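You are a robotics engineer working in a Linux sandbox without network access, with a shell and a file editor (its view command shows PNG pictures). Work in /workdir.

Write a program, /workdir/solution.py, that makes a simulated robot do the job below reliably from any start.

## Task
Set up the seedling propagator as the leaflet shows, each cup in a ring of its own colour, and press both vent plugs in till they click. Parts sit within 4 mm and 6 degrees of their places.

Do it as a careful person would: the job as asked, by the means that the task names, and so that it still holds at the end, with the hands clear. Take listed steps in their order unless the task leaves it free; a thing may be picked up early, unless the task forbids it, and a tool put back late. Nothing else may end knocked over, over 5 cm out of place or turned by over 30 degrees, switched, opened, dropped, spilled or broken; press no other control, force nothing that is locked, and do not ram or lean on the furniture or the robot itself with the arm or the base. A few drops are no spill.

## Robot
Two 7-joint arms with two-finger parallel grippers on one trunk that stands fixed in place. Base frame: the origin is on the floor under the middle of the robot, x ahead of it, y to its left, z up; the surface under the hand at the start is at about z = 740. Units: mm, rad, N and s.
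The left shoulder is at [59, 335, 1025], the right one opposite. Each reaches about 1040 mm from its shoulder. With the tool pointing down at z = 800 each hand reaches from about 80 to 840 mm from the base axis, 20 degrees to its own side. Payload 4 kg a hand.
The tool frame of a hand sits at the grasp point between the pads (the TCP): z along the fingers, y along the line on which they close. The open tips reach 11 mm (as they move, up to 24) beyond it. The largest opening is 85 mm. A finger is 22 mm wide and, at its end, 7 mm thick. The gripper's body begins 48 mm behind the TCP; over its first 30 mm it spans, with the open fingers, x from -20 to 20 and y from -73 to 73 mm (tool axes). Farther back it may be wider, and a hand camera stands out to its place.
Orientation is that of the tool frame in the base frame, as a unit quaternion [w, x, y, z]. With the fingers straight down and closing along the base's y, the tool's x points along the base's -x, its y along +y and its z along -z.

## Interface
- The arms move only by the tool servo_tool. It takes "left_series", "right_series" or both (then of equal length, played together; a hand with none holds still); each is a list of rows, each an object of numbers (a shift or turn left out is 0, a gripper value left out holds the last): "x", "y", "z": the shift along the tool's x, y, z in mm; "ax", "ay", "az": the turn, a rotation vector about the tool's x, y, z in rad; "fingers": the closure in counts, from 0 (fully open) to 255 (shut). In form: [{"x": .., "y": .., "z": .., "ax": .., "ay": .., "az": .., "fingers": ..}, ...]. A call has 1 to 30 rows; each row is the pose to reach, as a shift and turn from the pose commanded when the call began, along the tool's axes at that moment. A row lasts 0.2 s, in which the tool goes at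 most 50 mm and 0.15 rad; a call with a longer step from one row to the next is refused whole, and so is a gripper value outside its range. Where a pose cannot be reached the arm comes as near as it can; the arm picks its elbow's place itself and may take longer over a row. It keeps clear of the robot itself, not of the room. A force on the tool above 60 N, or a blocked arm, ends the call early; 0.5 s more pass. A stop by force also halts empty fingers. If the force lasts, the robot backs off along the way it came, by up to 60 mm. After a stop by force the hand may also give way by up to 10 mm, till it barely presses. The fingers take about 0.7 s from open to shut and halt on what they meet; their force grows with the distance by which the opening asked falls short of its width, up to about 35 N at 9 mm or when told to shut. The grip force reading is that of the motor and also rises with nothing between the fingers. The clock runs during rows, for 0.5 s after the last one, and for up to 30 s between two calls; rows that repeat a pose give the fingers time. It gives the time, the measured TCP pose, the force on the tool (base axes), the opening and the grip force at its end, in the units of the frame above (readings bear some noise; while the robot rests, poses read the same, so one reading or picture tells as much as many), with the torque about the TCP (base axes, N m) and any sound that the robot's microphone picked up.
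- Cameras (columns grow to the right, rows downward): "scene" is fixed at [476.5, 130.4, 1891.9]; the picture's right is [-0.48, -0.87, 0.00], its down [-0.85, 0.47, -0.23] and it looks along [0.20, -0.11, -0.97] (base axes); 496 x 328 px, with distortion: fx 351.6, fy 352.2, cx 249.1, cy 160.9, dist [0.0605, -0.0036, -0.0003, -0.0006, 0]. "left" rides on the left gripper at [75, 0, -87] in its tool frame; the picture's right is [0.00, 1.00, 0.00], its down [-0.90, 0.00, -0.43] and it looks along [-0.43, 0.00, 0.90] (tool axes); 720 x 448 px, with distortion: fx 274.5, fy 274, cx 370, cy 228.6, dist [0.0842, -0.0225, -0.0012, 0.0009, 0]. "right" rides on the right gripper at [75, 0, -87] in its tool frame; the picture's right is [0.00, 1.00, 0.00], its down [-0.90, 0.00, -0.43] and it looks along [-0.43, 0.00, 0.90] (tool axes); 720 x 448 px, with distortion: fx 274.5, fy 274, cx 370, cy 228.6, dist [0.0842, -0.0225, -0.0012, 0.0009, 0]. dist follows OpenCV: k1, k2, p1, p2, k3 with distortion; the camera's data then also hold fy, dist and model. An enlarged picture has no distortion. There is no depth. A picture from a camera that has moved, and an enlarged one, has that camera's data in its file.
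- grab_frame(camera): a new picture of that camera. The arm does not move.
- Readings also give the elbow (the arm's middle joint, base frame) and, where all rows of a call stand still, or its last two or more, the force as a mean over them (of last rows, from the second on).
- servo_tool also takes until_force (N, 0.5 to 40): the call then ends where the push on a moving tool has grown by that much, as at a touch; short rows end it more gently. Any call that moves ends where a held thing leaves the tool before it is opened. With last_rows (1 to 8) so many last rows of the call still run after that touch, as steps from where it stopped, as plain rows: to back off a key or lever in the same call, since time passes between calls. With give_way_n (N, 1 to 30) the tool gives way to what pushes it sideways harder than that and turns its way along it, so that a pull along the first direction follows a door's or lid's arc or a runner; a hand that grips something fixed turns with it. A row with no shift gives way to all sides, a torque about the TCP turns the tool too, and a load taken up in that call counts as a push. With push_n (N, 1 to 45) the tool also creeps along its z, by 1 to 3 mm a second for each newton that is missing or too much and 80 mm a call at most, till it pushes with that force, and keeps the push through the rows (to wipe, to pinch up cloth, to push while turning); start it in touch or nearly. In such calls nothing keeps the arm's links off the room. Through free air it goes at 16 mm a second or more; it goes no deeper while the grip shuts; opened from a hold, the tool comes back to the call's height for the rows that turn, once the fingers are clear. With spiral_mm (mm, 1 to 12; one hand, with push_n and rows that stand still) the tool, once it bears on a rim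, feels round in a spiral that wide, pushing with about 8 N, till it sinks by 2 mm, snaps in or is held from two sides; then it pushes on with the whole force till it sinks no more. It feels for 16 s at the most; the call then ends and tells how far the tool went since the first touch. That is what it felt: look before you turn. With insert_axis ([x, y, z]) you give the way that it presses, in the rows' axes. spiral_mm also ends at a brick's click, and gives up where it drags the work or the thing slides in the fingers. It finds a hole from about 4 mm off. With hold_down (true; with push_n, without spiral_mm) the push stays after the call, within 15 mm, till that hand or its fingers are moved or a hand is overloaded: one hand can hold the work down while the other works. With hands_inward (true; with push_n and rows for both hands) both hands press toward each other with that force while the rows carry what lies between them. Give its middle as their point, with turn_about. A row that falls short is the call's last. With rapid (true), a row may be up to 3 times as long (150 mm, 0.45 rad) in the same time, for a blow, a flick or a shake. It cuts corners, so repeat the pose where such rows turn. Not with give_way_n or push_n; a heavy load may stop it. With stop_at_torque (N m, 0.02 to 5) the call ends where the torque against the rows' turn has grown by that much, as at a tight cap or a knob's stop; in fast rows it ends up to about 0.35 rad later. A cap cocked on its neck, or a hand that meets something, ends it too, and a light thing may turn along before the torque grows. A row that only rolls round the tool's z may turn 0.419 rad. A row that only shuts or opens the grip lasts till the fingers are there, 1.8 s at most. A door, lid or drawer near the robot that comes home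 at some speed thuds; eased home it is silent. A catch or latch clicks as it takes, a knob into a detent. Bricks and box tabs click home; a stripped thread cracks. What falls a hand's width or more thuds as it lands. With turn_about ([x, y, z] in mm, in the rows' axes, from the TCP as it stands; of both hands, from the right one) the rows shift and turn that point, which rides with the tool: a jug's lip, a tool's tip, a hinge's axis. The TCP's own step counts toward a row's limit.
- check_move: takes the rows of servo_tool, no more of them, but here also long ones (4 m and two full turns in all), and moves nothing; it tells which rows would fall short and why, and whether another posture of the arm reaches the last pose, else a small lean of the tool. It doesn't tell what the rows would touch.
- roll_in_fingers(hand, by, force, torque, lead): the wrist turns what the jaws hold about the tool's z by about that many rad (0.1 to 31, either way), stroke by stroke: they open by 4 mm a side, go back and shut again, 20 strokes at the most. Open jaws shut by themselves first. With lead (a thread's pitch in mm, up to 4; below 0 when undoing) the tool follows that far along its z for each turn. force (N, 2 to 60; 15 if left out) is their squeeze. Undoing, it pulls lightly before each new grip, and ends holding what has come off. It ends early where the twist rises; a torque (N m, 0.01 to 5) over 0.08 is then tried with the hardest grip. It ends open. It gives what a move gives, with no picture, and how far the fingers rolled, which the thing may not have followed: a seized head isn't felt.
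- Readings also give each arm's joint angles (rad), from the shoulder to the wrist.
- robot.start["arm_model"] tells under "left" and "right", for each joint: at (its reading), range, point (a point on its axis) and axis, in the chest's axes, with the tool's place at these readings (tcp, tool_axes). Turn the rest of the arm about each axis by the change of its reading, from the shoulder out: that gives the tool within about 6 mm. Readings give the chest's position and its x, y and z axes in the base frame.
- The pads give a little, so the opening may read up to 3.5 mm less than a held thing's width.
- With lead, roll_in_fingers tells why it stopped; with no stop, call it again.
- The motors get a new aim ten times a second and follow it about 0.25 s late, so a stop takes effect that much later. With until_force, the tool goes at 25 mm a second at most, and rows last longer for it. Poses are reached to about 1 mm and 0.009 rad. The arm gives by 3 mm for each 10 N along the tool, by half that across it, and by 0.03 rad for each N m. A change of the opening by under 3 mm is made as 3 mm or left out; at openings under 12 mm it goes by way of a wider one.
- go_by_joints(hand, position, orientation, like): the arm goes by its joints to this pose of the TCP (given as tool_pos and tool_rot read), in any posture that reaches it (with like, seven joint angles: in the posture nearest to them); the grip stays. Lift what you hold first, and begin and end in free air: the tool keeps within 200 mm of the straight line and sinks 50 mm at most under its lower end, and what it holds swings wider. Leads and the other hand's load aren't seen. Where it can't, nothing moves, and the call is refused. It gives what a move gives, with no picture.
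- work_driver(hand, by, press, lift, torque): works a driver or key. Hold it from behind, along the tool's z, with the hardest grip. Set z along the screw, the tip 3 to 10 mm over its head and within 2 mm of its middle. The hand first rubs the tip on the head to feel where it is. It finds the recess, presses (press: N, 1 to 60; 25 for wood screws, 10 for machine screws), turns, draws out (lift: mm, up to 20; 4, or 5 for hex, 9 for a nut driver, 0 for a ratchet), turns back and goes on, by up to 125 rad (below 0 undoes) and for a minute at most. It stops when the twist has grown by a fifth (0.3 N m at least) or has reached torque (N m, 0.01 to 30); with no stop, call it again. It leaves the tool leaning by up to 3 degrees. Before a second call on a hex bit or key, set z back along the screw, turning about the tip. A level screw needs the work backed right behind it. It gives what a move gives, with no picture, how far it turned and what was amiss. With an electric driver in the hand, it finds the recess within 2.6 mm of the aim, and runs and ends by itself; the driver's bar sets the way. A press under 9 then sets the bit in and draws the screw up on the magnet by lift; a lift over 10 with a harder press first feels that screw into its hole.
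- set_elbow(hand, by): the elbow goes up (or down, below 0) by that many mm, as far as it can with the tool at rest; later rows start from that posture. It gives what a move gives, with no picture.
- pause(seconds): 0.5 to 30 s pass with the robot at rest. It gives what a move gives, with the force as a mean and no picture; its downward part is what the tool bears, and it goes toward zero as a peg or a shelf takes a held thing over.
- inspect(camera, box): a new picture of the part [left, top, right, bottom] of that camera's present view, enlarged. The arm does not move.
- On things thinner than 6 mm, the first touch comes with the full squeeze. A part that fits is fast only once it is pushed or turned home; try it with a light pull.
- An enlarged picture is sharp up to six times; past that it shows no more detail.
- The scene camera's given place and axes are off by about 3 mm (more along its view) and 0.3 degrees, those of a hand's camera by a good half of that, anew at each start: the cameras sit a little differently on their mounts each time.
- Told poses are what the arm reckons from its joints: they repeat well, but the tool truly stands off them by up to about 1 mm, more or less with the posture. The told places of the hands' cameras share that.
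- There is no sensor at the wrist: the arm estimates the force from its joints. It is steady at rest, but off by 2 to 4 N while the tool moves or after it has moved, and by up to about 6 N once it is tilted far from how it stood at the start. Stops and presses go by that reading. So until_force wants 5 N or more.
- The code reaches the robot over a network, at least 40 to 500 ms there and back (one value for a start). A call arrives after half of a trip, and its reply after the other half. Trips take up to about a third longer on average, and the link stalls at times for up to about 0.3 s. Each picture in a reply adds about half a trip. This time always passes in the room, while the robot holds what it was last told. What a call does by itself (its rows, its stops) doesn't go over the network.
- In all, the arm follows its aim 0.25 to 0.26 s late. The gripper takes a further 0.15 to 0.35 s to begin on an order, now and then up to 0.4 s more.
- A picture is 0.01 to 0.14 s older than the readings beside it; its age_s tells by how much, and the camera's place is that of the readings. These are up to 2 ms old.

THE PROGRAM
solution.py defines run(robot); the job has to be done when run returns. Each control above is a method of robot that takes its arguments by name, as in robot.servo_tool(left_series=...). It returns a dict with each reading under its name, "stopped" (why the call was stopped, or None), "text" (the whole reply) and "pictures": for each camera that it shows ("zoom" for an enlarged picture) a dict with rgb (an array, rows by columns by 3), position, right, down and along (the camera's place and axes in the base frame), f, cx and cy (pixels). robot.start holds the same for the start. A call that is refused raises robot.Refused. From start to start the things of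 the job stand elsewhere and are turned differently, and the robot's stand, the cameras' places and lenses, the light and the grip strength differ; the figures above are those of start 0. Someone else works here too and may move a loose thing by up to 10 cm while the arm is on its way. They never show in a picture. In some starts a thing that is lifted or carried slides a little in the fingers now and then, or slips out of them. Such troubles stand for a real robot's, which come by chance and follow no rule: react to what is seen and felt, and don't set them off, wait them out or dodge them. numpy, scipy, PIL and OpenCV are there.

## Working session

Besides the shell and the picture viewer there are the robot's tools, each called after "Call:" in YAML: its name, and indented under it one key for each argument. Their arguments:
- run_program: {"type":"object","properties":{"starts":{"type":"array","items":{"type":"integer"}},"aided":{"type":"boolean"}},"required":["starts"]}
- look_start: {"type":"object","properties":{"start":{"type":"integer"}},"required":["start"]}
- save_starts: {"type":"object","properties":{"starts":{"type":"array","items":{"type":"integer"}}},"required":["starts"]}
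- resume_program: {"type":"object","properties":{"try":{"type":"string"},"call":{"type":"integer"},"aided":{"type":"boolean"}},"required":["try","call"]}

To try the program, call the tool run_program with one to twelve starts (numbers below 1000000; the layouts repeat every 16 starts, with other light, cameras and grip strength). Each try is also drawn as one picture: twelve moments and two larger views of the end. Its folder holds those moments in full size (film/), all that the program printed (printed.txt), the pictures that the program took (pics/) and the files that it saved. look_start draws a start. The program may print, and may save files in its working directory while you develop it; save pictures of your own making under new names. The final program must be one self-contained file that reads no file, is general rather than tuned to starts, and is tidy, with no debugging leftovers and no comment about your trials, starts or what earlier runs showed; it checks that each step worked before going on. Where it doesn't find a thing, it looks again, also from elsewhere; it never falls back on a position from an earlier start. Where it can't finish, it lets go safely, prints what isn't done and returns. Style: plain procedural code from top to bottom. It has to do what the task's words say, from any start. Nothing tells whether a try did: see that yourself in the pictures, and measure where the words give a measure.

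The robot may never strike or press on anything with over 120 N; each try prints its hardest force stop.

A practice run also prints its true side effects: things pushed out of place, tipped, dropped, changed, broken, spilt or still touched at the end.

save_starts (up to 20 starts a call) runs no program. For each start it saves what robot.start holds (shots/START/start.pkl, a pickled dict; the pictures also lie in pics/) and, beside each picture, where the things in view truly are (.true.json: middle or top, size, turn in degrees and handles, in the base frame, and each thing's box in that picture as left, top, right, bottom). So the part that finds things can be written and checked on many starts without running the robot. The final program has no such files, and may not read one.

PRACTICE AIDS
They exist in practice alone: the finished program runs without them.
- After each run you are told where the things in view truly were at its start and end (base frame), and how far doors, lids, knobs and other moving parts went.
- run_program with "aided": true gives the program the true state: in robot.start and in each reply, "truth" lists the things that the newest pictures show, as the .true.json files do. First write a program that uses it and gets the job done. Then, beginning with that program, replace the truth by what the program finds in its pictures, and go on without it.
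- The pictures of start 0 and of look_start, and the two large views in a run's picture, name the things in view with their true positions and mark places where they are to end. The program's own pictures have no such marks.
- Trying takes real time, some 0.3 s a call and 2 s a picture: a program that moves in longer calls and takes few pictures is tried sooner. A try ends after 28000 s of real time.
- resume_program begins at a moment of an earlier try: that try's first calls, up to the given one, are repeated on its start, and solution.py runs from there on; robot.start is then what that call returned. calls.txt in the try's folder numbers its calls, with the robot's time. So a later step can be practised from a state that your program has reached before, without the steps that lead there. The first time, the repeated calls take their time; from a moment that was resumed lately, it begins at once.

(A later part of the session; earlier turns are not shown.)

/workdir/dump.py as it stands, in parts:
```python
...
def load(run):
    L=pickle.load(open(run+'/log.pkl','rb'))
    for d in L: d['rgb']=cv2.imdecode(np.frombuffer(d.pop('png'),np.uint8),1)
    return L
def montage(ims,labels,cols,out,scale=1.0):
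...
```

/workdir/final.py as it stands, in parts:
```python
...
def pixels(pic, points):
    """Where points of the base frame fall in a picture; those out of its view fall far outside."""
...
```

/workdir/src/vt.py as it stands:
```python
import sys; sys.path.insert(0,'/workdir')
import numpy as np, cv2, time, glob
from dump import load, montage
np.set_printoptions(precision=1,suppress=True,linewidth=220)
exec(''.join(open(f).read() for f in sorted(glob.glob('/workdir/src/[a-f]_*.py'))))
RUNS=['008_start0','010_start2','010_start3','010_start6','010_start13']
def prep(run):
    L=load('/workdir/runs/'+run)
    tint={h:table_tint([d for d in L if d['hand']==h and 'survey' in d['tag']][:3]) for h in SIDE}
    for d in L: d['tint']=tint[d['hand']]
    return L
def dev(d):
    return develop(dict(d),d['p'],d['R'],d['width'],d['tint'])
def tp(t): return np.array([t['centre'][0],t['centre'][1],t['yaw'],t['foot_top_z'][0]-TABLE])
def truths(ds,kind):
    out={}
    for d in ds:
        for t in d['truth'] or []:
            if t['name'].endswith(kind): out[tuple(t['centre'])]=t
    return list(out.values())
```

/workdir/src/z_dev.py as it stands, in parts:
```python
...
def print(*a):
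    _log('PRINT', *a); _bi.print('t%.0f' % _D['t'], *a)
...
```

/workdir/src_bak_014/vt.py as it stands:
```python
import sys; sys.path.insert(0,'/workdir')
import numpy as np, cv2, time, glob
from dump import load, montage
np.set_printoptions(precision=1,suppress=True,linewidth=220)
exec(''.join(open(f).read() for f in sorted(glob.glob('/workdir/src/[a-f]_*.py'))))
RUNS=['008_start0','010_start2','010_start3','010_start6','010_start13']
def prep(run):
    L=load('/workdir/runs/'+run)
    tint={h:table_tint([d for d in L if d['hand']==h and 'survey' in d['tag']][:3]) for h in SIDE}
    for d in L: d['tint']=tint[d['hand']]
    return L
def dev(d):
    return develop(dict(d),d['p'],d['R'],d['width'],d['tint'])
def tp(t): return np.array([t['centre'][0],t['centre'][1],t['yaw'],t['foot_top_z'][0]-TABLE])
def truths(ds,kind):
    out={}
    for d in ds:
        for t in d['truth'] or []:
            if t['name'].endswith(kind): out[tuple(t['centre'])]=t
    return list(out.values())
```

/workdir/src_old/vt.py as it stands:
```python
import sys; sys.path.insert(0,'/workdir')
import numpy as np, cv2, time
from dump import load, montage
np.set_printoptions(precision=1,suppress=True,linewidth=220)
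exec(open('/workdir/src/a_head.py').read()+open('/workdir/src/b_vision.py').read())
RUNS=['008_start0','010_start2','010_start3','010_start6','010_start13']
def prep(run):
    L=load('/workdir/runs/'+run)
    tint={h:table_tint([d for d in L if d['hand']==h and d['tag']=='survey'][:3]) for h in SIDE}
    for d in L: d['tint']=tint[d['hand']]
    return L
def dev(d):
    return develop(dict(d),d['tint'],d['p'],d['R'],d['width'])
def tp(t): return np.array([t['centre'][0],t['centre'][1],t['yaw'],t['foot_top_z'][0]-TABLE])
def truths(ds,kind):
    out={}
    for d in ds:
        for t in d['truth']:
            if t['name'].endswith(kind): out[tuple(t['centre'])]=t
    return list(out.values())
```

```bash
cd /workdir; f() { sed -E 's/ el\[[^]]*\]//; s/ q\[[^]]*\]//; s/the commanded pose.*//; s/the force on the tool changed by as much as was asked/TOUCH/; s/feel_down\/feel_down/feel_down/' | cut -c1-160; }; sed -n 390,415p runs/016_start47/log.txt | f; echo; sed -n 222,229p runs/016_start48/log.txt | f; echo; sed -n 425,445p runs/016_start48/log.txt | f; echo;  sed -n 456,479p runs/016_start41/log.txt | f;  python3 - <<'E'
exec(open('/workdir/src/vt.py').read())
ims=[];lab=[]
for run,idx in (('016_start47',[51,54,55]),('016_start48',[60,61,67]),('016_start41',[66,67,68])):
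    L=load('runs/'+run)
    for i in idx:
        ims.append(L[i]['rgb'][60:400,130:610]); lab.append('%s %d %s'%(run,i,L[i]['tag']))
montage(ims,lab,3,'pics/m0.png',1)
E
```

```text
  #221 485 pick/fingers l [812.1, 306.3, 870.1] F[-0.4, 2.2, 0.1] w60.1  
  #222 487 pick/move l [811.3, 305.8, 895.5] F[-3.4, 1.0, -2.3] w60.1  
  #223 492 aim/hover/travel/move l [770.2, -42.1, 977.7] F[0.0, -0.3, 0.1] w60.1  
  #224 pic 54 aim/look
    fit dome 0.62 [775.4 -41.3 -89.7 107.7] err [-0.6  0.7  0.3  0.7] tilt 1
    fit base 0.52 [774.7 -42.4 -89.8   0. ] err [0.7 1.6 0.2 0. ] tilt 0
    fit base 0.35 [ 708.2 -124.1  -88.7    0. ] err [-65.8 -80.1   1.3   0. ] tilt 0
  #225 494 lower/move l [769.8, -43.8, 977.6] F[0.5, 0.0, -0.4] w60.1  
  #226 498 lower/feel_down/move l [770.8, -43.8, 906.6] F[0.1, 0.1, 0.2] w60.1  
    FELT10 short 0.5 miss [ 0.6 -0.4] dome true off [2. 0.] yaw 0 z 36 tilt 0
  #227 500 lower/touch_down/settle/move l [770.4, -42.7, 905.8] F[0.8, 0.3, -0.7] w60.1  
  #228 501 lower/touch_down/settle/move l [770.3, -42.9, 905.0] F[0.7, 0.9, -1.1] w60.1  
  #229 503 lower/touch_down/feel_down/move l [769.5, -43.5, 899.4] F[0.6, 0.3, 1.0] w60.1 stopped in row 4 (left hand): TOUCH; 
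    FELT4 short 12.3 miss [-0.7 -0.1] dome true off [1. 1.] yaw 0 z 28 tilt 1
  #230 504 lower/touch_down/move l [769.6, -43.5, 906.3] F[0.5, -0.2, 0.0] w60.1  
  #231 506 lower/touch_down/settle/move l [767.9, -43.5, 905.6] F[-0.3, -0.6, -0.7] w60.1  
  #232 508 lower/touch_down/feel_down/move l [767.9, -43.9, 887.7] F[-1.4, 0.2, 2.6] w60.1 stopped in row 5 (left hand): TOUCH; 
    FELT4 short 0.6 miss [-0.1 -0.5] dome true off [-1.  1.] yaw 0 z 18 tilt 0
  #233 510 let_go/fingers l [768.1, -43.7, 889.5] F[-1.6, 0.8, 1.9] w68.3  
  #234 512 let_go/move l [768.0, -43.8, 959.2] F[-0.6, 0.5, 1.1] w68.3  
  #235 514 seated/travel/move l [700.1, -41.9, 1012.5] F[-0.9, 0.6, 0.7] w85.1  
  #236 pic 55 seated/look
    fit base 0.48 [774.9 -43.7 -89.7   0. ] err [0.9 1.3 0.3 0. ] tilt 0
    fit base 0.39 [774.9 -53.1 -89.8   0. ] err [ 0.9 -8.1  0.2  0. ] tilt 0
    fit dome 0.58 [773.6 -43.  -90.1  18. ] err [ 0.6  1.  -0.1  0. ] tilt 0
    fit dome 0.58 [773.5 -43.  -90.1  18. ] err [ 0.5  1.  -0.1  0. ] tilt 0

PLAN red cup [ 600.  -277.5    0.     0. ] -> [814.2  21.6 -89.8   9. ] effort 13.0 left [-5.6 45. ] [-71.1  45. ] 45 0.1s
  #130 237 make_room/park/travel/move r [479.8, -369.2, 1000.0] F[0.6, 2.0, -0.5] w85.2  
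  #131 243 pick/travel/move l [561.1, -271.6, 905.4] F[2.0, 6.1, -1.2] w85.2  
  #132 pic 31 pick/look
    fit cup 0.56 [ 599.8 -275.3    0.     0. ] err [ 2.8 -1.3  0.   0. ] tilt 0
    fit cup 0.56 [ 599.8 -275.3    0.     0. ] err [ 2.8 -1.3  0.   0. ] tilt 0
  #133 246 pick/move l [571.5, -274.2, 904.4] F[-0.4, 4.7, 0.0] w63.2  [('left hand out of reach, approached as far as the arm can', 'row 1 (row 1: the arm woul
PRINT Looking again, as the left hand did not get through: it fell short

  #251 pic 61 aim/look
    fit dome 0.64 [774.1 -46.9 -89.8 108.2] err [ 1.1 -1.9  0.2  0.2] tilt 0
    fit base 0.57 [775.1 -46.2 -89.5   0. ] err [ 2.1 -1.2  0.5  0. ] tilt 0
    fit base 0.37 [704.3  34.6 -90.6   0. ] err [-68.7  79.6  -0.6   0. ] tilt 0
  #252 476 lower/move l [771.0, -44.8, 979.7] F[0.4, -1.1, -1.0] w60.0  
  #253 479 lower/feel_down/move l [771.2, -45.1, 906.5] F[0.9, 1.2, 0.1] w60.0  
    FELT10 short -0.5 miss [ 0.1 -0.6] dome true off [2. 0.] yaw 0 z 35 tilt 0
  #254 481 lower/touch_down/feel_down/move l [771.5, -44.7, 899.7] F[-0.6, 1.0, 1.0] w60.0 stopped in row 5 (left hand): TOUCH; 
    FELT4 short 11.7 miss [ 0.4 -0.2] dome true off [2. 0.] yaw 0 z 27 tilt 1
  #255 482 lower/touch_down/move l [771.4, -44.7, 906.4] F[-0.7, -0.6, -2.8] w60.0  
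  #256 483 lower/touch_down/settle/move l [769.2, -44.7, 907.0] F[0.6, 1.4, -2.5] w60.0  
  #257 484 lower/touch_down/feel_down/move l [768.8, -43.9, 889.4] F[1.0, 1.1, 0.6] w60.0  
    FELT4 short 1.4 miss [-0.1  0.6] dome true off [-1.  1.] yaw 0 z 18 tilt 0
  #258 486 let_go/fingers l [768.1, -44.4, 888.3] F[0.5, 2.4, -0.6] w68.0  
  #259 488 let_go/move l [768.4, -44.4, 959.0] F[3.6, 0.4, -0.3] w68.0  
  #260 489 seated/travel/move l [701.5, -44.7, 1013.3] F[0.0, 0.7, 0.2] w85.2  
  #261 pic 62 seated/look
    fit base 0.51 [775.6 -45.5 -89.5   0. ] err [ 2.6 -0.5  0.5  0. ] tilt 0
    fit base 0.42 [775.8 -54.3 -89.7   0. ] err [ 2.8 -9.3  0.3  0. ] tilt 0
    fit dome 0.60 [773.9 -44.8 -89.8  18. ] err [ 1.9 -0.8  0.2  0. ] tilt 0
    fit dome 0.60 [773.9 -44.8 -89.8  18. ] err [ 1.9 -0.8  0.2  0. ] tilt 0

  #264 500 pick/fingers l [598.4, 16.3, 773.1] F[0.6, -0.7, 2.7] w25.6  
  #265 501 pick/move l [598.2, 16.3, 797.8] F[1.5, 0.1, 1.2] w25.6  
  #266 504 aim/hover/travel/move l [778.9, 96.0, 927.3] F[0.3, 0.2, 0.8] w25.6  
  #267 pic 67 aim/look
    fit plug 0.69 [786.4  94.7  11.1 154.2] err [0.4 1.7 0.  0.2] tilt 0
    fit dome 0.64 [824.2   6.  -90.2  18. ] err [ 1.2  1.  -0.2  0. ] tilt 0
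    fit dome 0.64 [824.2   6.  -90.2  18. ] err [ 1.2  1.  -0.2  0. ] tilt 0
    fit vent 0.59 [824.4  81.1 -90.2  18. ] err [1.4 1.1 0.  0. ] tilt 0
  #268 506 lower/move l [817.2, 82.0, 927.7] F[0.2, -0.3, 2.0] w25.6  
  #269 507 lower/feel_down/move l [817.0, 82.9, 909.3] F[0.8, 0.2, 2.1] w25.6  
    FELT10 short -0.8 miss [0.1 0.7] plug true off [1. 0.] yaw 0 z 136 tilt 0
  #270 508 lower/touch_down/settle/move l [816.1, 82.4, 910.7] F[1.0, -0.3, 1.6] w25.6  
  #271 509 lower/touch_down/settle/move l [816.8, 82.3, 909.7] F[0.6, -0.1, 1.3] w25.6  
  #272 510 lower/touch_down/feel_down/move l [817.4, 81.6, 900.9] F[0.0, 0.6, 2.0] w25.6  
    FELT4 short -0.2 miss [ 0.5 -0.6] plug true off [ 1. -1.] yaw 0 z 128 tilt 0
  #273 511 let_go/fingers l [817.4, 81.5, 901.1] F[-0.1, 0.6, 2.1] w34.4  [('heard', 'thud')]
  #274 513 let_go/move l [817.3, 81.8, 971.7] F[0.2, -0.3, 1.9] w34.4  
  #275 514 seated/travel/move l [787.5, 91.0, 1008.2] F[1.0, 0.0, 1.3] w85.1  [('heard', 'thud, thud')]
  #276 pic 68 seated/look
    fit dome 0.68 [824.9   5.8 -90.2  18. ] err [ 1.9  0.8 -0.2  0. ] tilt 0
    fit dome 0.68 [824.9   5.8 -90.2  18. ] err [ 1.9  0.8 -0.2  0. ] tilt 0
    fit plug 0.59 [823.5  81.3 -90.2 125. ] err [149.5 247.3   0.  125. ] tilt 0
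    fit plug 0.16 [791.5  38.4   0.  125. ] err [117.5 204.4   0.  125. ] tilt 0
PRINT Looking again, as the plug does not sit in its place
```

View /workdir/pics/m0.png

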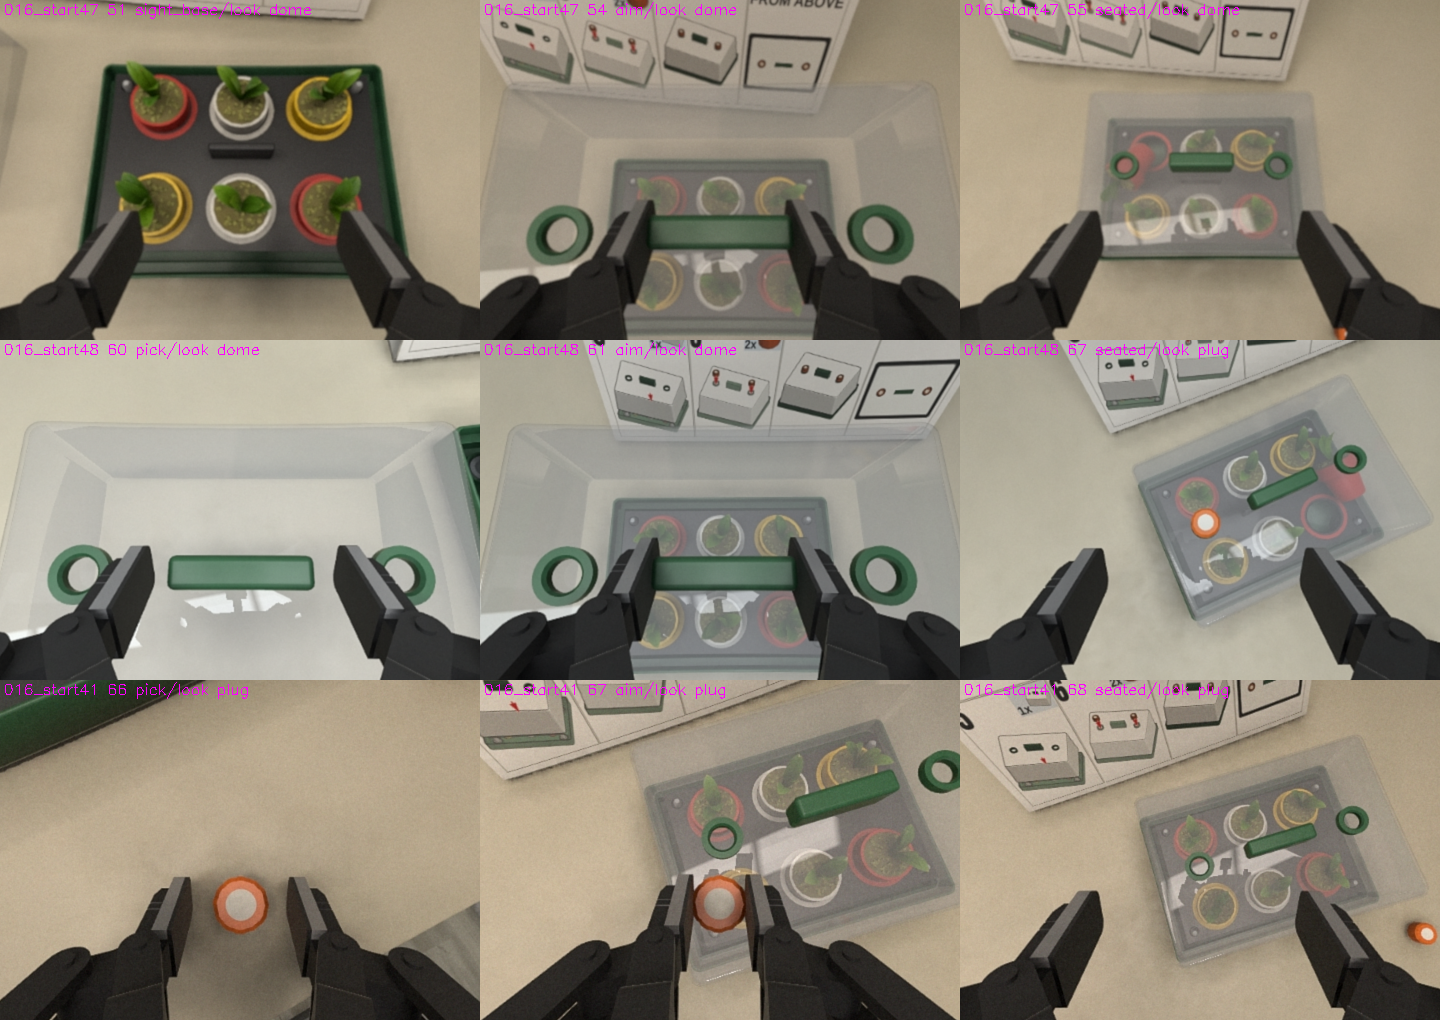

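```bash
cd /workdir; f() { sed -E 's/ el\[[^]]*\]//; s/ q\[[^]]*\]//; s/the commanded pose.*one//; s/the force on the tool changed by as much as was asked.*/TOUCH/; s/feel_down\/feel_down/feel_down/' | cut -c1-200; }; sed -n 462,490p runs/016_start48/log.txt | f; grep -h "heard" runs/01[456]*/log.txt | grep -v snap | f | head -30; sed -n 229p runs/016_start48/log.txt; sed -n 228p runs/016_start48/log.txt | cut -c1-500; python3 - <<'E'
import pickle
for s,rng in ((47,range(50,57)),(48,range(60,69))):
    L=pickle.load(open('/workdir/runs/016_start%d/log.pkl'%s,'rb'))
    for i in rng:
        d=L[i]; print(s,i,d['tag'],[(x['name'][:3],x['centre'],x['tilt'],x['yaw']) for x in d['truth'] if x['name'].startswith('red')])
E
```

```text
    fit dome 0.62 [773.2 -45.3 -89.7  18. ] err [ 1.2 -1.3  0.3  0. ] tilt 0
    fit vent 0.58 [772.9  29.6 -89.7  18. ] err [ 0.9 -1.4  0.   0. ] tilt 0
  #271 504 lower/move l [767.1, 33.3, 927.2] F[0.5, 1.3, -1.4] w25.7  
  #272 506 lower/feel_down/move l [766.7, 32.8, 909.5] F[-1.2, -0.1, 1.4] w25.7  
    FELT10 short 0.2 miss [-0.2 -0.4] plug true off [0. 0.] yaw 0 z 137 tilt 0
  #273 507 lower/touch_down/feel_down/move l [767.2, 33.3, 899.7] F[1.3, 2.1, 0.7] w25.7  
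    FELT4 short -0.6 miss [0.3 0.1] plug true off [0. 0.] yaw 0 z 127 tilt 0
  #274 508 let_go/fingers l [767.1, 33.3, 899.8] F[1.5, 2.0, 0.7] w34.0  
  #275 510 let_go/move l [767.5, 32.8, 970.4] F[0.5, 1.7, 0.6] w34.0  
  #276 511 seated/travel/move l [738.8, 45.0, 1006.7] F[0.5, 2.8, 0.8] w85.2  
  #277 pic 66 seated/look
    fit dome 0.49 [774.  -46.2 -90.3  18. ] err [ 2.  -2.2 -0.3  0. ] tilt 0
    fit dome 0.49 [774.  -46.2 -90.3  18. ] err [ 2.  -2.2 -0.3  0. ] tilt 0
    fit plug 0.70 [772.9  29.6 -90.3 125. ] err [ 0.9 -1.4  0.   0. ] tilt 0
    fit plug 0.70 [772.8  29.6   0.  125. ] err [ 0.8 -1.4  0.   0. ] tilt 0
  #278 514 press/move l [768.8, 31.5, 940.4] F[0.9, 1.2, 0.2] w0.0  
  #279 515 press/move l [767.3, 30.7, 915.5] F[-0.3, 1.7, -1.3] w0.0  
  #280 516 press/feel_down/move l [768.6, 31.3, 910.2] F[1.0, -1.2, 1.1] w0.0 stopped in row 5 (left hand): TOUCH
    FELT3 short 8.1 miss [ 0.4 -0.1] 
  #281 519 press l [766.9, 32.8, 908.7] F[-0.2, 2.4, 20.8] w0.0  
  #282 522 press l [766.7, 32.5, 908.0] F[1.6, 0.6, 27.7] w0.0  [('heard', 'snap')]
  #283 523 press l [773.8, 28.8, 928.0] F[0.9, 0.9, -0.4] w0.0  
  #284 525 seated/travel/move l [738.7, 43.9, 1007.1] F[-0.5, 1.0, 1.2] w85.2  
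  #285 pic 67 seated/look
    fit dome 0.48 [778.7 -50.1 -87.8  18. ] err [ 1.7 -2.1 -0.8  0. ] tilt 0
    fit dome 0.48 [778.7 -50.1 -87.7  18. ] err [ 1.7 -2.1 -0.7  0. ] tilt 0
    fit plug 0.70 [774.2  25.8 -87.8 125. ] err [ 1.2 -1.2  0.   1. ] tilt 0
    fit plug 0.70 [774.2  25.8   0.  125. ] err [ 1.2 -1.2  0.   1. ] tilt 0
PLAN plug [ 542.5 -170.     0.     0. ] -> [ 781.6 -125.   -87.8  125. ] effort 2.0 right [16.9 35. ] [15. 35.] 26 0.1s
  #199 374 aim/hover/travel/move r [728.6, -360.7, 905.3] F[-0.2, 0.6, 0.0] w40.7 stopped in row 7 (right hand): the held thing left the tool;  [('heard', 'thud')]
  #212 444 aim/hover/travel/move r [692.6, -315.4, 904.7] F[-2.2, -1.5, 2.8] w40.5 stopped in row 8 (right hand): the held thing left the tool;  [('heard', 'thud')]
  #273 511 let_go/fingers l [817.4, 81.5, 901.1] F[-0.1, 0.6, 2.1] w34.4  [('heard', 'thud')]
  #275 514 seated/travel/move l [787.5, 91.0, 1008.2] F[1.0, 0.0, 1.3] w85.1  [('heard', 'thud, thud')]
  #63 126 aim/hover/travel/move l [605.3, 259.8, 887.5] F[0.7, -1.0, 1.4] w0.0 stopped in row 9 (left hand): the held thing left the tool;  [('heard', 'thud')]
PRINT Looking again, as the left hand did not get through: it fell short
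  #133 246 pick/move l [571.5, -274.2, 904.4] F[-0.4, 4.7, 0.0] w63.2 el[163, -21, 1231] q[0.325, 0.75, -1.222]  [('left hand out of reach, approached as far as the arm can', 'row 1 (row 1: the arm would meet the other arm; short by 17.0 mm and 0.017 rad)')]
47 50 seated/look cup [('red', [730.0, -107.0, 791.0], 0, -9.0), ('red', [817.0, 24.0, 791.0], 0, -149.0)]
47 51 sight_base/look dome [('red', [730.0, -107.0, 791.0], 0, -9.0), ('red', [817.0, 24.0, 791.0], 0, -149.0)]
47 52 pick/look dome [('red', [730.0, -107.0, 791.0], 0, -9.0), ('red', [817.0, 24.0, 791.0], 0, -149.0)]
47 53 pick/look dome [('red', [730.0, -107.0, 791.0], 0, -9.0), ('red', [817.0, 24.0, 791.0], 0, -149.0)]
47 54 aim/look dome [('red', [730.0, -107.0, 791.0], 0, -9.0), ('red', [817.0, 24.0, 791.0], 0, -149.0)]
47 55 seated/look dome [('red', [731.0, -110.0, 791.0], 0, -168.0), ('red', [777.0, 47.0, 806.0], 74, -101.0)]
47 56 pick/look plug [('red', [731.0, -110.0, 791.0], 0, -168.0), ('red', [777.0, 47.0, 806.0], 74, -101.0)]
48 60 pick/look dome [('red', [815.0, 21.0, 791.0], 0, -81.0), ('red', [731.0, -111.0, 791.0], 0, 138.0)]
48 61 aim/look dome [('red', [815.0, 21.0, 791.0], 0, -81.0), ('red', [731.0, -111.0, 791.0], 0, 138.0)]
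48 62 seated/look dome [('red', [815.0, 21.0, 791.0], 0, -81.0), ('red', [731.0, -111.0, 791.0], 0, 138.0)]
48 63 pick/look plug [('red', [815.0, 21.0, 791.0], 0, -81.0), ('red', [731.0, -111.0, 791.0], 0, 138.0)]
48 64 pick/look plug [('red', [815.0, 21.0, 791.0], 0, -81.0), ('red', [731.0, -111.0, 791.0], 0, 138.0)]
48 65 aim/look plug [('red', [815.0, 21.0, 791.0], 0, -81.0), ('red', [731.0, -111.0, 791.0], 0, 138.0)]
48 66 seated/look plug [('red', [815.0, 21.0, 791.0], 0, -81.0), ('red', [731.0, -111.0, 791.0], 0, 138.0)]
48 67 seated/look plug [('red', [814.0, 21.0, 791.0], 0, -116.0), ('red', [788.0, -142.0, 807.0], 77, 27.0)]
48 68 pick/look plug [('red', [814.0, 21.0, 791.0], 0, -116.0), ('red', [788.0, -142.0, 807.0], 77, 27.0)]
```

```bash
cd /workdir; cat > src/kick.py <<'E'
import pickle,glob,sys,numpy as np
for f in sorted(g for a in sys.argv[1:] for g in glob.glob('/workdir/runs/%s*/log.pkl'%a)):
    L=pickle.load(open(f,'rb')); last={}; out=[]; pb=None
    for i,d in enumerate(L):
        ev=[]
        cups=[t for t in d['truth'] if 'cup' in t['name'] and 'deck' not in t['name'] and 788<t['centre'][2]<812]
        dk=[t for t in d['truth'] if t['name']=='cup deck' and abs(t['centre'][2]-794)<2]
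        if not dk: continue
        b=np.r_[dk[0]['centre'][:2],dk[0]['yaw']]
        for t in cups:
            key=(t['name'][:1],t['centre'][0]>b[0])
            if key in last:
                dy=(t['yaw']-last[key]+180)%360-180
                if abs(dy)>5: ev.append('%s%d:%d'%(key[0],key[1],dy))
            last[key]=t['yaw']
        mv=b-pb if pb is not None else np.zeros(3); pb=b
        if ev or np.abs(mv).max()>1.5: out.append('%d %s %s deck%s'%(i,d['tag'].replace('/look',''),' '.join(ev),mv.astype(int)))
    print(f.split('/')[-2],' | '.join(out))
E
python3 src/kick.py 014 015 016; grep -H "FELT.*dome true" runs/01[456]*/log.txt | cut -c10-120 | sed 's/log.txt: *//'
```

```text
014_start22 67 seated plug  deck[-3 -1  0]
014_start29 
015_start32 
015_start33 
015_start34 
015_start35 
015_start36 
015_start37 
015_start39 
015_start45 
016_start38 
016_start40 
016_start41 
016_start42 
016_start43 
016_start44 
016_start45 
016_start46 
016_start47 55 seated dome r0:-159 w0:-24 y1:-37 y0:-142 w1:55 r1:48 deck[-1 -1  0]
016_start48 67 seated plug r1:-35 w1:-15 y1:-47 y0:-17 w0:-20 r1:143 deck[ 3 -3  3] | 68 pick plug r1:-143 r1:143 deck[0 0 0] | 69 pick plug r1:-143 r1:143 deck[0 0 0] | 70 aim plug r1:-143 r1:143 deck[0 0 0] | 71 seated plug r1:-143 r1:143 deck[0 0 0] | 72 seated plug r1:-143 r1:147 deck[0 0 0]
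016_start49 
016_start50 
start22/FELT5 short 1.1 miss [-0.1 -0.4] dome true off [-24. 332.] yaw 31 z 0 tilt 0
start22/FELT10 short -0.7 miss [-0.5  0.2] dome true off [0. 0.] yaw 1 z 35 tilt 0
start22/FELT4 short 1.1 miss [ 0.7 -0.1] dome true off [1. 0.] yaw 0 z 18 tilt 0
start29/FELT5 short 0.0 miss [0.4 0.3] dome true off [-138.  342.] yaw 0 z 0 tilt 0
start29/FELT10 short -0.2 miss [-0.3  0. ] dome true off [0. 1.] yaw 0 z 36 tilt 0
start29/FELT4 short 0.4 miss [0.9 0.4] dome true off [1. 1.] yaw 0 z 18 tilt 0
start32/FELT10 short 0.2 miss [ 0.3 -0.5] dome true off [ 1. -1.] yaw 0 z 35 tilt 1
start32/FELT4 short 0.7 miss [-0.9  0.1] dome true off [0. 0.] yaw 0 z 18 tilt 0
start33/FELT10 short 0.1 miss [0.1 0.3] dome true off [0. 0.] yaw 0 z 36 tilt 0
start33/FELT4 short 0.8 miss [-0.6 -0.4] dome true off [ 0. -1.] yaw 0 z 18 tilt 0
start34/FELT10 short -0.1 miss [-0.3  0.3] dome true off [0. 0.] yaw 0 z 32 tilt 1
start34/FELT4 short 3.0 miss [-0.1 -0.7] dome true off [ 1. -1.] yaw 0 z 18 tilt 0
start35/FELT10 short -0.5 miss [0.4 0.2] dome true off [1. 0.] yaw 0 z 35 tilt 0
start35/FELT4 short 0.9 miss [ 0.5 -0.4] dome true off [ 1. -1.] yaw 0 z 18 tilt 0
start36/FELT10 short 0.8 miss [0.  0.7] dome true off [0. 1.] yaw 0 z 36 tilt 0
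start36/FELT4 short 0.8 miss [ 0.  -0.4] dome true off [1. 0.] yaw -1 z 18 tilt 0
start37/FELT5 short 1.3 miss [ 0.9 -0.2] dome true off [-111.  390.] yaw 0 z 0 tilt 0
start37/FELT10 short -0.4 miss [-0.5 -0.1] dome true off [0. 0.] yaw 0 z 34 tilt 1
start37/FELT4 short 1.5 miss [-0.3 -0.5] dome true off [0. 0.] yaw 0 z 18 tilt 0
start39/FELT5 short 0.6 miss [0.2 0.7] dome true off [-82. 370.] yaw 46 z 0 tilt 0
start39/FELT10 short -0.3 miss [ 0.1 -0.4] dome true off [1. 0.] yaw 0 z 35 tilt 0
start39/FELT4 short 11.9 miss [0.4 0.3] dome true off [2. 1.] yaw 0 z 28 tilt 1
start39/FELT4 short 1.4 miss [ 0.6 -0.1] dome true off [0. 1.] yaw 1 z 18 tilt 0
start41/FELT10 short -0.5 miss [0.1 0.1] dome true off [1. 0.] yaw 0 z 35 tilt 0
start41/FELT4 short 1.4 miss [1.  0.2] dome true off [2. 0.] yaw 0 z 18 tilt 0
start43/FELT10 short 0.0 miss [-0.5 -0.2] dome true off [-1.  3.] yaw 0 z 35 tilt 0
start43/FELT4 short 12.4 miss [-0.2 -0.4] dome true off [-1.  3.] yaw 1 z 29 tilt 0
start43/FELT4 short 13.2 miss [ 0.2 -0. ] dome true off [-3.  3.] yaw 0 z 30 tilt 0
start43/FELT4 short 13.1 miss [0.3 0.4] dome true off [2. 4.] yaw 1 z 30 tilt 0
start43/FELT4 short 12.1 miss [ 0.5 -0.5] dome true off [0. 5.] yaw 1 z 28 tilt 0
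start43/FELT4 short 1.4 miss [0.4 0.1] dome true off [0. 1.] yaw 1 z 18 tilt 0
start44/FELT10 short -0.9 miss [-0.4  0.3] dome true off [1. 0.] yaw 1 z 35 tilt 0
start44/FELT4 short 12.2 miss [0.8 0. ] dome true off [3. 0.] yaw 1 z 28 tilt 1
start44/FELT4 short 1.1 miss [ 0.4 -0.5] dome true off [ 0. -1.] yaw 0 z 18 tilt 0
start45/FELT5 short 1.6 miss [-0.1  0.3] dome true off [-140.  341.] yaw -1 z 0 tilt 0
start45/FELT10 short -0.3 miss [ 0.3 -0.6] dome true off [2. 0.] yaw 0 z 34 tilt 0
start45/FELT4 short 1.8 miss [ 0.2 -0.8] dome true off [ 2. -1.] yaw 0 z 18 tilt 0
start46/FELT5 short 1.5 miss [ 0.2 -0.6] dome true off [-21. 306.] yaw 45 z 0 tilt 0
start46/FELT10 short 0.1 miss [0.  0.5] dome true off [-1.  0.] yaw 0 z 35 tilt 0
start46/FELT4 short 1.4 miss [ 0.1 -0.3] dome true off [-1. -1.] yaw 0 z 18 tilt 0
start47/FELT10 short 0.5 miss [ 0.6 -0.4] dome true off [2. 0.] yaw 0 z 36 tilt 0
start47/FELT4 short 12.3 miss [-0.7 -0.1] dome true off [1. 1.] yaw 0 z 28 tilt 1
start47/FELT4 short 0.6 miss [-0.1 -0.5] dome true off [-1.  1.] yaw 0 z 18 tilt 0
start48/FELT10 short -0.5 miss [ 0.1 -0.6] dome true off [2. 0.] yaw 0 z 35 tilt 0
start48/FELT4 short 11.7 miss [ 0.4 -0.2] dome true off [2. 0.] yaw 0 z 27 tilt 1
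start48/FELT4 short 1.4 miss [-0.1  0.6] dome true off [-1.  1.] yaw 0 z 18 tilt 0
start49/FELT10 short -0.6 miss [0.2 0.5] dome true off [1. 1.] yaw 0 z 35 tilt 0
start49/FELT4 short 1.2 miss [-0.3 -0.6] dome true off [0. 0.] yaw 0 z 18 tilt 0
start50/FELT10 short 0.5 miss [-0.1 -0.4] dome true off [1. 0.] yaw 1 z 36 tilt 0
start50/FELT4 short 0.8 miss [-0.1  0.3] dome true off [0. 1.] yaw 1 z 18 tilt 0
```

```bash
cd /workdir; sed -n 228,238p runs/016_start47/calls.txt | cut -c1-330; ls runs/016_start47/pics | wc -l; ls runs/016_start47/pics | tail -5; ls runs/016_start47/film; cat shots/0/pics/000_scene.true.json | head -c 1500; grep -c . runs/016_start47/calls.txt
```

```text
228 501.4 s servo_tool
229 503.1 s servo_tool
230 504.3 s servo_tool
231 505.6 s servo_tool
232 508.1 s servo_tool
233 509.6 s servo_tool
234 511.5 s servo_tool
235 513.6 s servo_tool
236 513.9 s grab_frame
237 519.5 s servo_tool
238 519.9 s grab_frame
138
315_right.png
322_right.json
322_right.png
333_right.json
333_right.png
00_0s.png
01_32s.png
02_78s.png
03_104s.png
04_134s.png
05_166s.png
06_219s.png
07_272s.png
08_338s.png
09_423s.png
10_527s.png
11_624s.png
{"time_s": 0.0, "things": [{"name": "deck leg", "centre": [535.0, -5.0, 762.0], "size": [22.0, 22.0, 45.0], "yaw": -88.0, "tilt": 0, "foot_top_z": [740.0, 785.0], "box": [273, 202, 280, 209]}, {"name": "deck leg", "centre": [555.0, 201.0, 762.0], "size": [22.0, 22.0, 45.0], "yaw": -133.0, "tilt": 0, "foot_top_z": [740.0, 785.0]}, {"name": "deck leg", "centre": [564.0, 299.0, 762.0], "size": [22.0, 22.0, 45.0], "yaw": -104.0, "tilt": 0, "foot_top_z": [740.0, 785.0]}, {"name": "deck leg", "centre": [572.0, 421.0, 762.0], "size": [22.0, 22.0, 45.0], "yaw": -180.0, "tilt": 0, "foot_top_z": [740.0, 785.0], "box": [148, 258, 157, 265]}, {"name":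 "cup deck", "centre": [803.0, -324.0, 756.0], "size": [220.0, 150.0, 32.0], "yaw": -87.0, "tilt": 0, "foot_top_z": [740.0, 772.0], "box": [279, 61, 356, 127]}, {"name": "red seedling cup", "centre": [597.0, -274.0, 782.0], "size": [45.0, 45.0, 85.0], "yaw": -106.0, "tilt": 0, "foot_top_z": [740.0, 825.0], "box": [332, 140, 349, 154]}, {"name": "white seedling cup", "centre": [605.0, -71.0, 782.0], "size": [45.0, 45.0, 85.0], "yaw": -7.0, "tilt": 0, "foot_top_z": [740.0, 825.0], "box": [278, 167, 292, 182]}, {"name": "yellow seedling cup", "centre": [654.0, -455.0, 782.0], "size": [45.0, 45.0, 85.0], "yaw": -37.0, "tilt": 0, "foot_top_z": [740.0, 825.0], "box": [368, 98, 384, 116]}, {"name": "yellow seedling cup", "centre": [616.0, 3.0, 782.0], "size": [45.0, 45.0, 85.0], "yaw": 62.0, "tilt": 0, "foot_top_z": [740.0, 825.0], "box": [256, 176290
```

```bash
cd /workdir; python3 - <<'E'
exec(open('/workdir/src/vt.py').read())
ims=[];lab=[]
for run,name in (('016_start38','cup'),('016_start40','cup'),('016_start42','leg')):
    L=load('runs/'+run); got=[]
    for i,d in enumerate(L):
        for t in d['truth']:
            if t['tilt']>30:
                uv=pixels(d,np.array(t['centre'],float)[None])[0]; r=np.linalg.norm(t['centre']-d['position'])
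                if 60<uv[0]<660 and 60<uv[1]<330: got.append((r,i,uv,t))
    got.sort(key=lambda g:g[0])
    print(run,got[0][3], [(g[1],g[3]['centre']) for g in sorted(got,key=lambda g:g[1])[:8]])
    for r,i,uv,t in (got[0],got[1],got[len(got)//2],got[-1]):
        u,v=uv.astype(int); ims.append(cv2.resize(L[i]['rgb'][v-60:v+60,u-60:u+60],None,fx=3,fy=3,interpolation=cv2.INTER_CUBIC)); lab.append('%s %d r%d'%(run,i,r))
montage(ims,lab,4,'pics/m0.png',1)
E
```

```text
016_start38 {'name': 'red seedling cup', 'centre': [876.0, -296.0, 764.0], 'size': [45.0, 45.0, 85.0], 'yaw': -47.0, 'tilt': 77, 'foot_top_z': [730.0, 798.0]} [(53, [876.0, -296.0, 764.0]), (59, [876.0, -296.0, 764.0]), (65, [876.0, -296.0, 764.0]), (71, [876.0, -296.0, 764.0]), (75, [876.0, -296.0, 764.0]), (77, [876.0, -296.0, 764.0]), (78, [876.0, -296.0, 764.0]), (83, [876.0, -296.0, 764.0])]
016_start40 {'name': 'red seedling cup', 'centre': [689.0, -456.0, 764.0], 'size': [45.0, 45.0, 85.0], 'yaw': 111.0, 'tilt': 77, 'foot_top_z': [732.0, 796.0]} [(52, [689.0, -456.0, 764.0]), (58, [689.0, -456.0, 764.0]), (59, [689.0, -456.0, 764.0]), (64, [689.0, -456.0, 764.0]), (65, [689.0, -456.0, 764.0]), (66, [689.0, -456.0, 764.0]), (70, [689.0, -456.0, 764.0]), (72, [689.0, -456.0, 764.0])]
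016_start42 {'name': 'deck leg', 'centre': [686.0, 269.0, 749.0], 'size': [22.0, 22.0, 45.0], 'yaw': 48.0, 'tilt': 97, 'foot_top_z': [731.0, 766.0]} [(16, [686.0, 269.0, 749.0]), (18, [686.0, 269.0, 749.0]), (21, [686.0, 269.0, 749.0]), (23, [686.0, 269.0, 749.0]), (24, [686.0, 269.0, 749.0]), (25, [686.0, 269.0, 749.0]), (28, [686.0, 269.0, 749.0]), (29, [686.0, 269.0, 749.0])]
```

View /workdir/pics/m0.png

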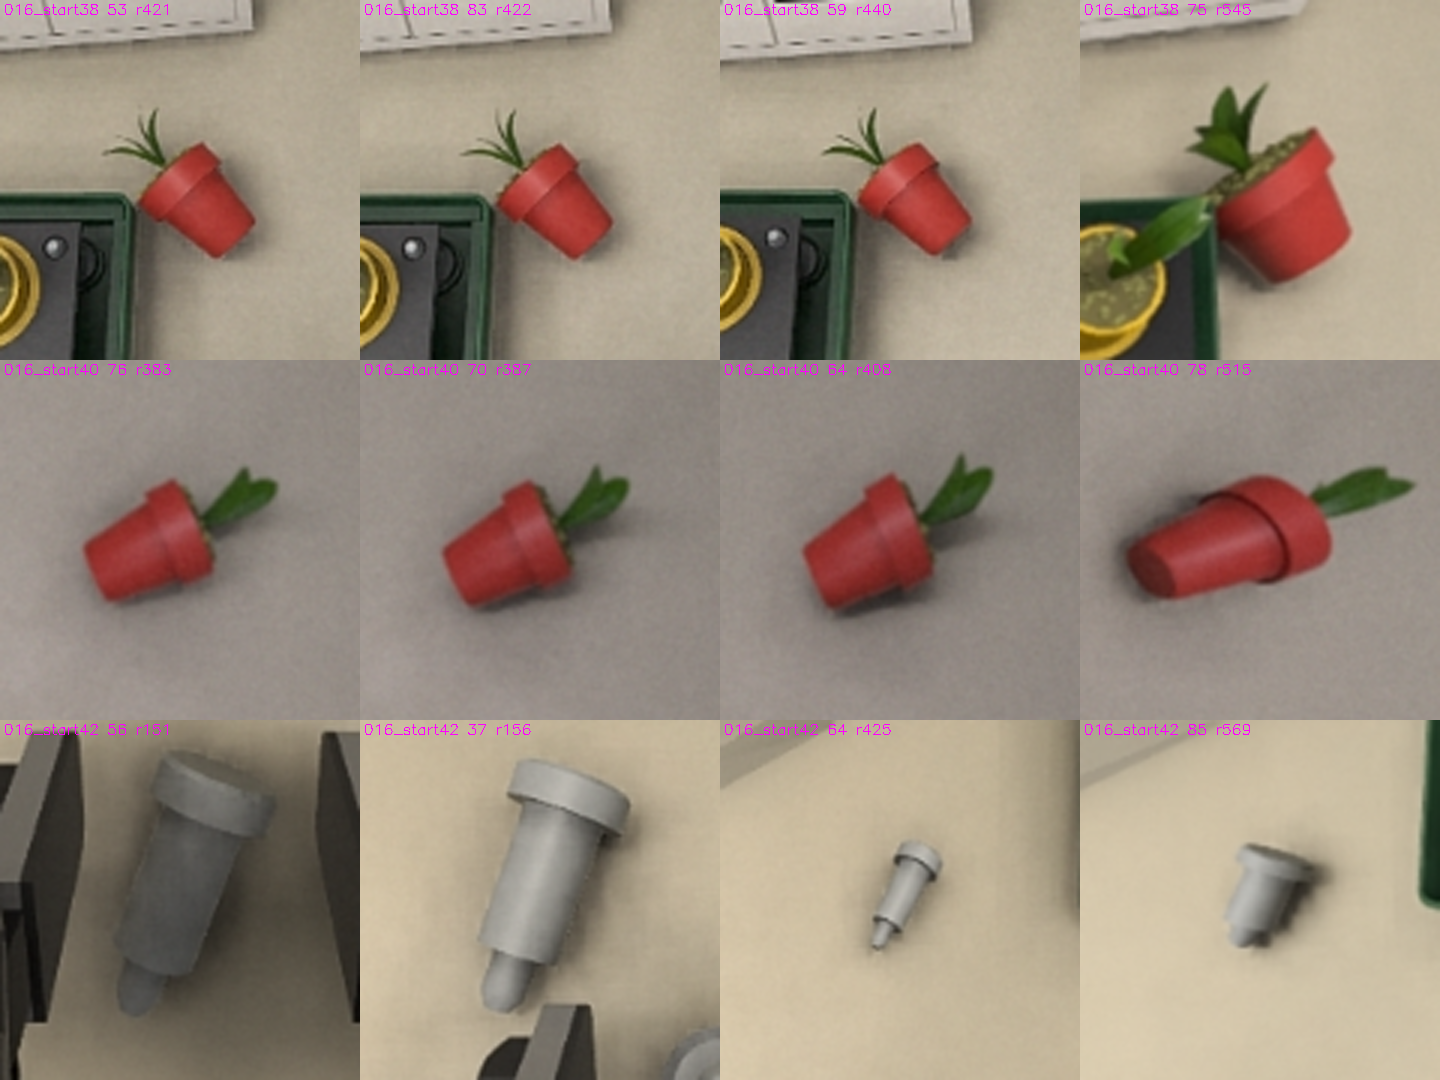

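```bash
cd /workdir; cat > solution.py <<'E'
def run(robot):
    r = robot.grab_frame(camera='left')
    for s in (robot.start, r):
        print([(t['name'][:3], t['centre'], t['yaw'], t['tilt']) for t in s.get('truth', []) if 'seedling' in t['name'] or 'dome' in t['name']])
E
```

```text
(no output)
```

Call:
resume_program:
  try: "016_start47"
  call: 232
  aided: true

```text
start 47: the program ran to its end; ended at 509 s after 1 calls; force stops 0; side effects: pg dome is still touched; picture: runs/017_start47/film.png
truly, at the start (base frame, mm): deck leg middle [661.0, 330.0, 762.0], turned 168.0 degrees; deck leg middle [624.0, 85.0, 762.0], turned 66.0 degrees; deck leg middle [646.0, 137.0, 762.0], turned 72.0 degrees; deck leg middle [541.0, 123.0, 762.0], turned 127.0 degrees; cup deck middle [829.0, -325.0, 756.0], turned -88.0 degrees; red seedling cup middle [534.0, -345.0, 782.0], turned -56.0 degrees; white seedling cup middle [626.0, -491.0, 782.0], turned -141.0 degrees; yellow seedling cup middle [671.0, -410.0, 782.0], turned 50.0 degrees; yellow seedling cup middle [610.0, -39.0, 782.0], turned 56.0 degrees; white seedling cup middle [655.0, -245.0, 782.0], turned -103.0 degrees; red seedling cup middle [599.0, -150.0, 782.0], turned -117.0 degrees; clear dome middle [817.0, 305.0, 805.0], turned -90.0 degrees; vent plug middle [539.0, 255.0, 749.0], turned 79.0 degrees; vent plug middle [597.0, -216.0, 749.0], turned -2.0 degrees; propagator base middle [773.0, -45.0, 755.0], turned -90.0 degrees
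truly, at the end (base frame, mm): deck leg middle [710.0, 55.0, 766.0], turned 166.0 degrees; deck leg middle [836.0, -143.0, 766.0], turned 55.0 degrees; deck leg middle [836.0, 55.0, 766.0], turned 33.0 degrees; deck leg middle [710.0, -143.0, 766.0], turned 78.0 degrees; cup deck middle [773.0, -44.0, 794.0], turned -90.0 degrees; red seedling cup middle [731.0, -110.0, 791.0], turned -168.0 degrees; white seedling cup middle [730.0, -44.0, 791.0], turned -129.0 degrees; yellow seedling cup middle [815.0, -110.0, 791.0], turned 95.0 degrees; yellow seedling cup middle [731.0, 22.0, 791.0], turned -98.0 degrees; white seedling cup middle [815.0, -45.0, 791.0], turned -56.0 degrees; red seedling cup middle [777.0, 47.0, 806.0], turned -101.0 degrees; clear dome middle [773.0, -44.0, 825.0], turned -90.0 degrees; vent plug middle [539.0, 255.0, 749.0], turned 79.0 degrees; vent plug middle [597.0, -216.0, 749.0], turned -2.0 degrees; propagator base middle [774.0, -45.0, 755.0], turned -90.0 degrees; leaflet middle [1053.0, 27.0, 873.0], turned -95.0 degrees
[('red', [731.0, -110.0, 791.0], -168.0, 0), ('whi', [730.0, -44.0, 791.0], -129.0, 0), ('yel', [815.0, -110.0, 791.0], 95.0, 0), ('yel', [731.0, 22.0, 791.0], -98.0, 0), ('whi', [815.0, -45.0, 791.0], -56.0, 0), ('red', [777.0, 47.0, 806.0], -101.0, 74), ('cle', [773.0, -44.0, 824.0], -90.0, 0)]
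[('red', [731.0, -110.0, 791.0], -168.0, 0), ('whi', [730.0, -44.0, 791.0], -129.0, 0), ('yel', [815.0, -110.0, 791.0], 95.0, 0), ('yel', [731.0, 22.0, 791.0], -98.0, 0), ('whi', [815.0, -45.0, 791.0], -56.0, 0), ('red', [777.0, 47.0, 806.0], -101.0, 74), ('cle', [773.0, -44.0, 824.0], -90.0, 0)]
```

```bash
cd /workdir; cat solution.py | head -5; ls runs | tail -3
```

```text
def run(robot):
    r = robot.grab_frame(camera='left')
    for s in (robot.start, r):
        print([(t['name'][:3], t['centre'], t['yaw'], t['tilt']) for t in s.get('truth', []) if 'seedling' in t['name'] or 'dome' in t['name']])
016_start49
016_start50
017_start47
```

Call:
resume_program:
  try: "016_start47"
  call: 231
  aided: true

```text
start 47: the program ran to its end; ended at 506 s after 1 calls; force stops 0; side effects: pg dome is still touched; picture: runs/018_start47/film.png
truly, at the start (base frame, mm): deck leg middle [661.0, 330.0, 762.0], turned 168.0 degrees; deck leg middle [624.0, 85.0, 762.0], turned 66.0 degrees; deck leg middle [646.0, 137.0, 762.0], turned 72.0 degrees; deck leg middle [541.0, 123.0, 762.0], turned 127.0 degrees; cup deck middle [829.0, -325.0, 756.0], turned -88.0 degrees; red seedling cup middle [534.0, -345.0, 782.0], turned -56.0 degrees; white seedling cup middle [626.0, -491.0, 782.0], turned -141.0 degrees; yellow seedling cup middle [671.0, -410.0, 782.0], turned 50.0 degrees; yellow seedling cup middle [610.0, -39.0, 782.0], turned 56.0 degrees; white seedling cup middle [655.0, -245.0, 782.0], turned -103.0 degrees; red seedling cup middle [599.0, -150.0, 782.0], turned -117.0 degrees; clear dome middle [817.0, 305.0, 805.0], turned -90.0 degrees; vent plug middle [539.0, 255.0, 749.0], turned 79.0 degrees; vent plug middle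 [597.0, -216.0, 749.0], turned -2.0 degrees; propagator base middle [773.0, -45.0, 755.0], turned -90.0 degrees
truly, at the end (base frame, mm): deck leg middle [710.0, 55.0, 766.0], turned 166.0 degrees; deck leg middle [836.0, -143.0, 766.0], turned 55.0 degrees; deck leg middle [836.0, 55.0, 766.0], turned 33.0 degrees; deck leg middle [711.0, -143.0, 766.0], turned 78.0 degrees; cup deck middle [773.0, -44.0, 794.0], turned -90.0 degrees; red seedling cup middle [731.0, -110.0, 791.0], turned -168.0 degrees; white seedling cup middle [730.0, -44.0, 791.0], turned -129.0 degrees; yellow seedling cup middle [815.0, -110.0, 791.0], turned 95.0 degrees; yellow seedling cup middle [731.0, 22.0, 791.0], turned -98.0 degrees; white seedling cup middle [815.0, -45.0, 791.0], turned -56.0 degrees; red seedling cup middle [777.0, 47.0, 806.0], turned -101.0 degrees; clear dome middle [773.0, -44.0, 841.0], turned -90.0 degrees; vent plug middle [539.0, 255.0, 749.0], turned 79.0 degrees; vent plug middle [597.0, -216.0, 749.0], turned -2.0 degrees; propagator base middle [774.0, -45.0, 755.0], turned -90.0 degrees; leaflet middle [1053.0, 27.0, 873.0], turned -95.0 degrees
[('red', [731.0, -110.0, 791.0], -168.0, 0), ('whi', [730.0, -44.0, 791.0], -129.0, 0), ('yel', [815.0, -110.0, 791.0], 95.0, 0), ('yel', [731.0, 22.0, 791.0], -98.0, 0), ('whi', [815.0, -45.0, 791.0], -56.0, 0), ('red', [777.0, 47.0, 806.0], -101.0, 74), ('cle', [773.0, -44.0, 841.0], -90.0, 0)]
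[('red', [731.0, -110.0, 791.0], -168.0, 0), ('whi', [730.0, -44.0, 791.0], -129.0, 0), ('yel', [815.0, -110.0, 791.0], 95.0, 0), ('yel', [731.0, 22.0, 791.0], -98.0, 0), ('whi', [815.0, -45.0, 791.0], -56.0, 0), ('red', [777.0, 47.0, 806.0], -101.0, 74), ('cle', [773.0, -44.0, 841.0], -90.0, 0)]
```

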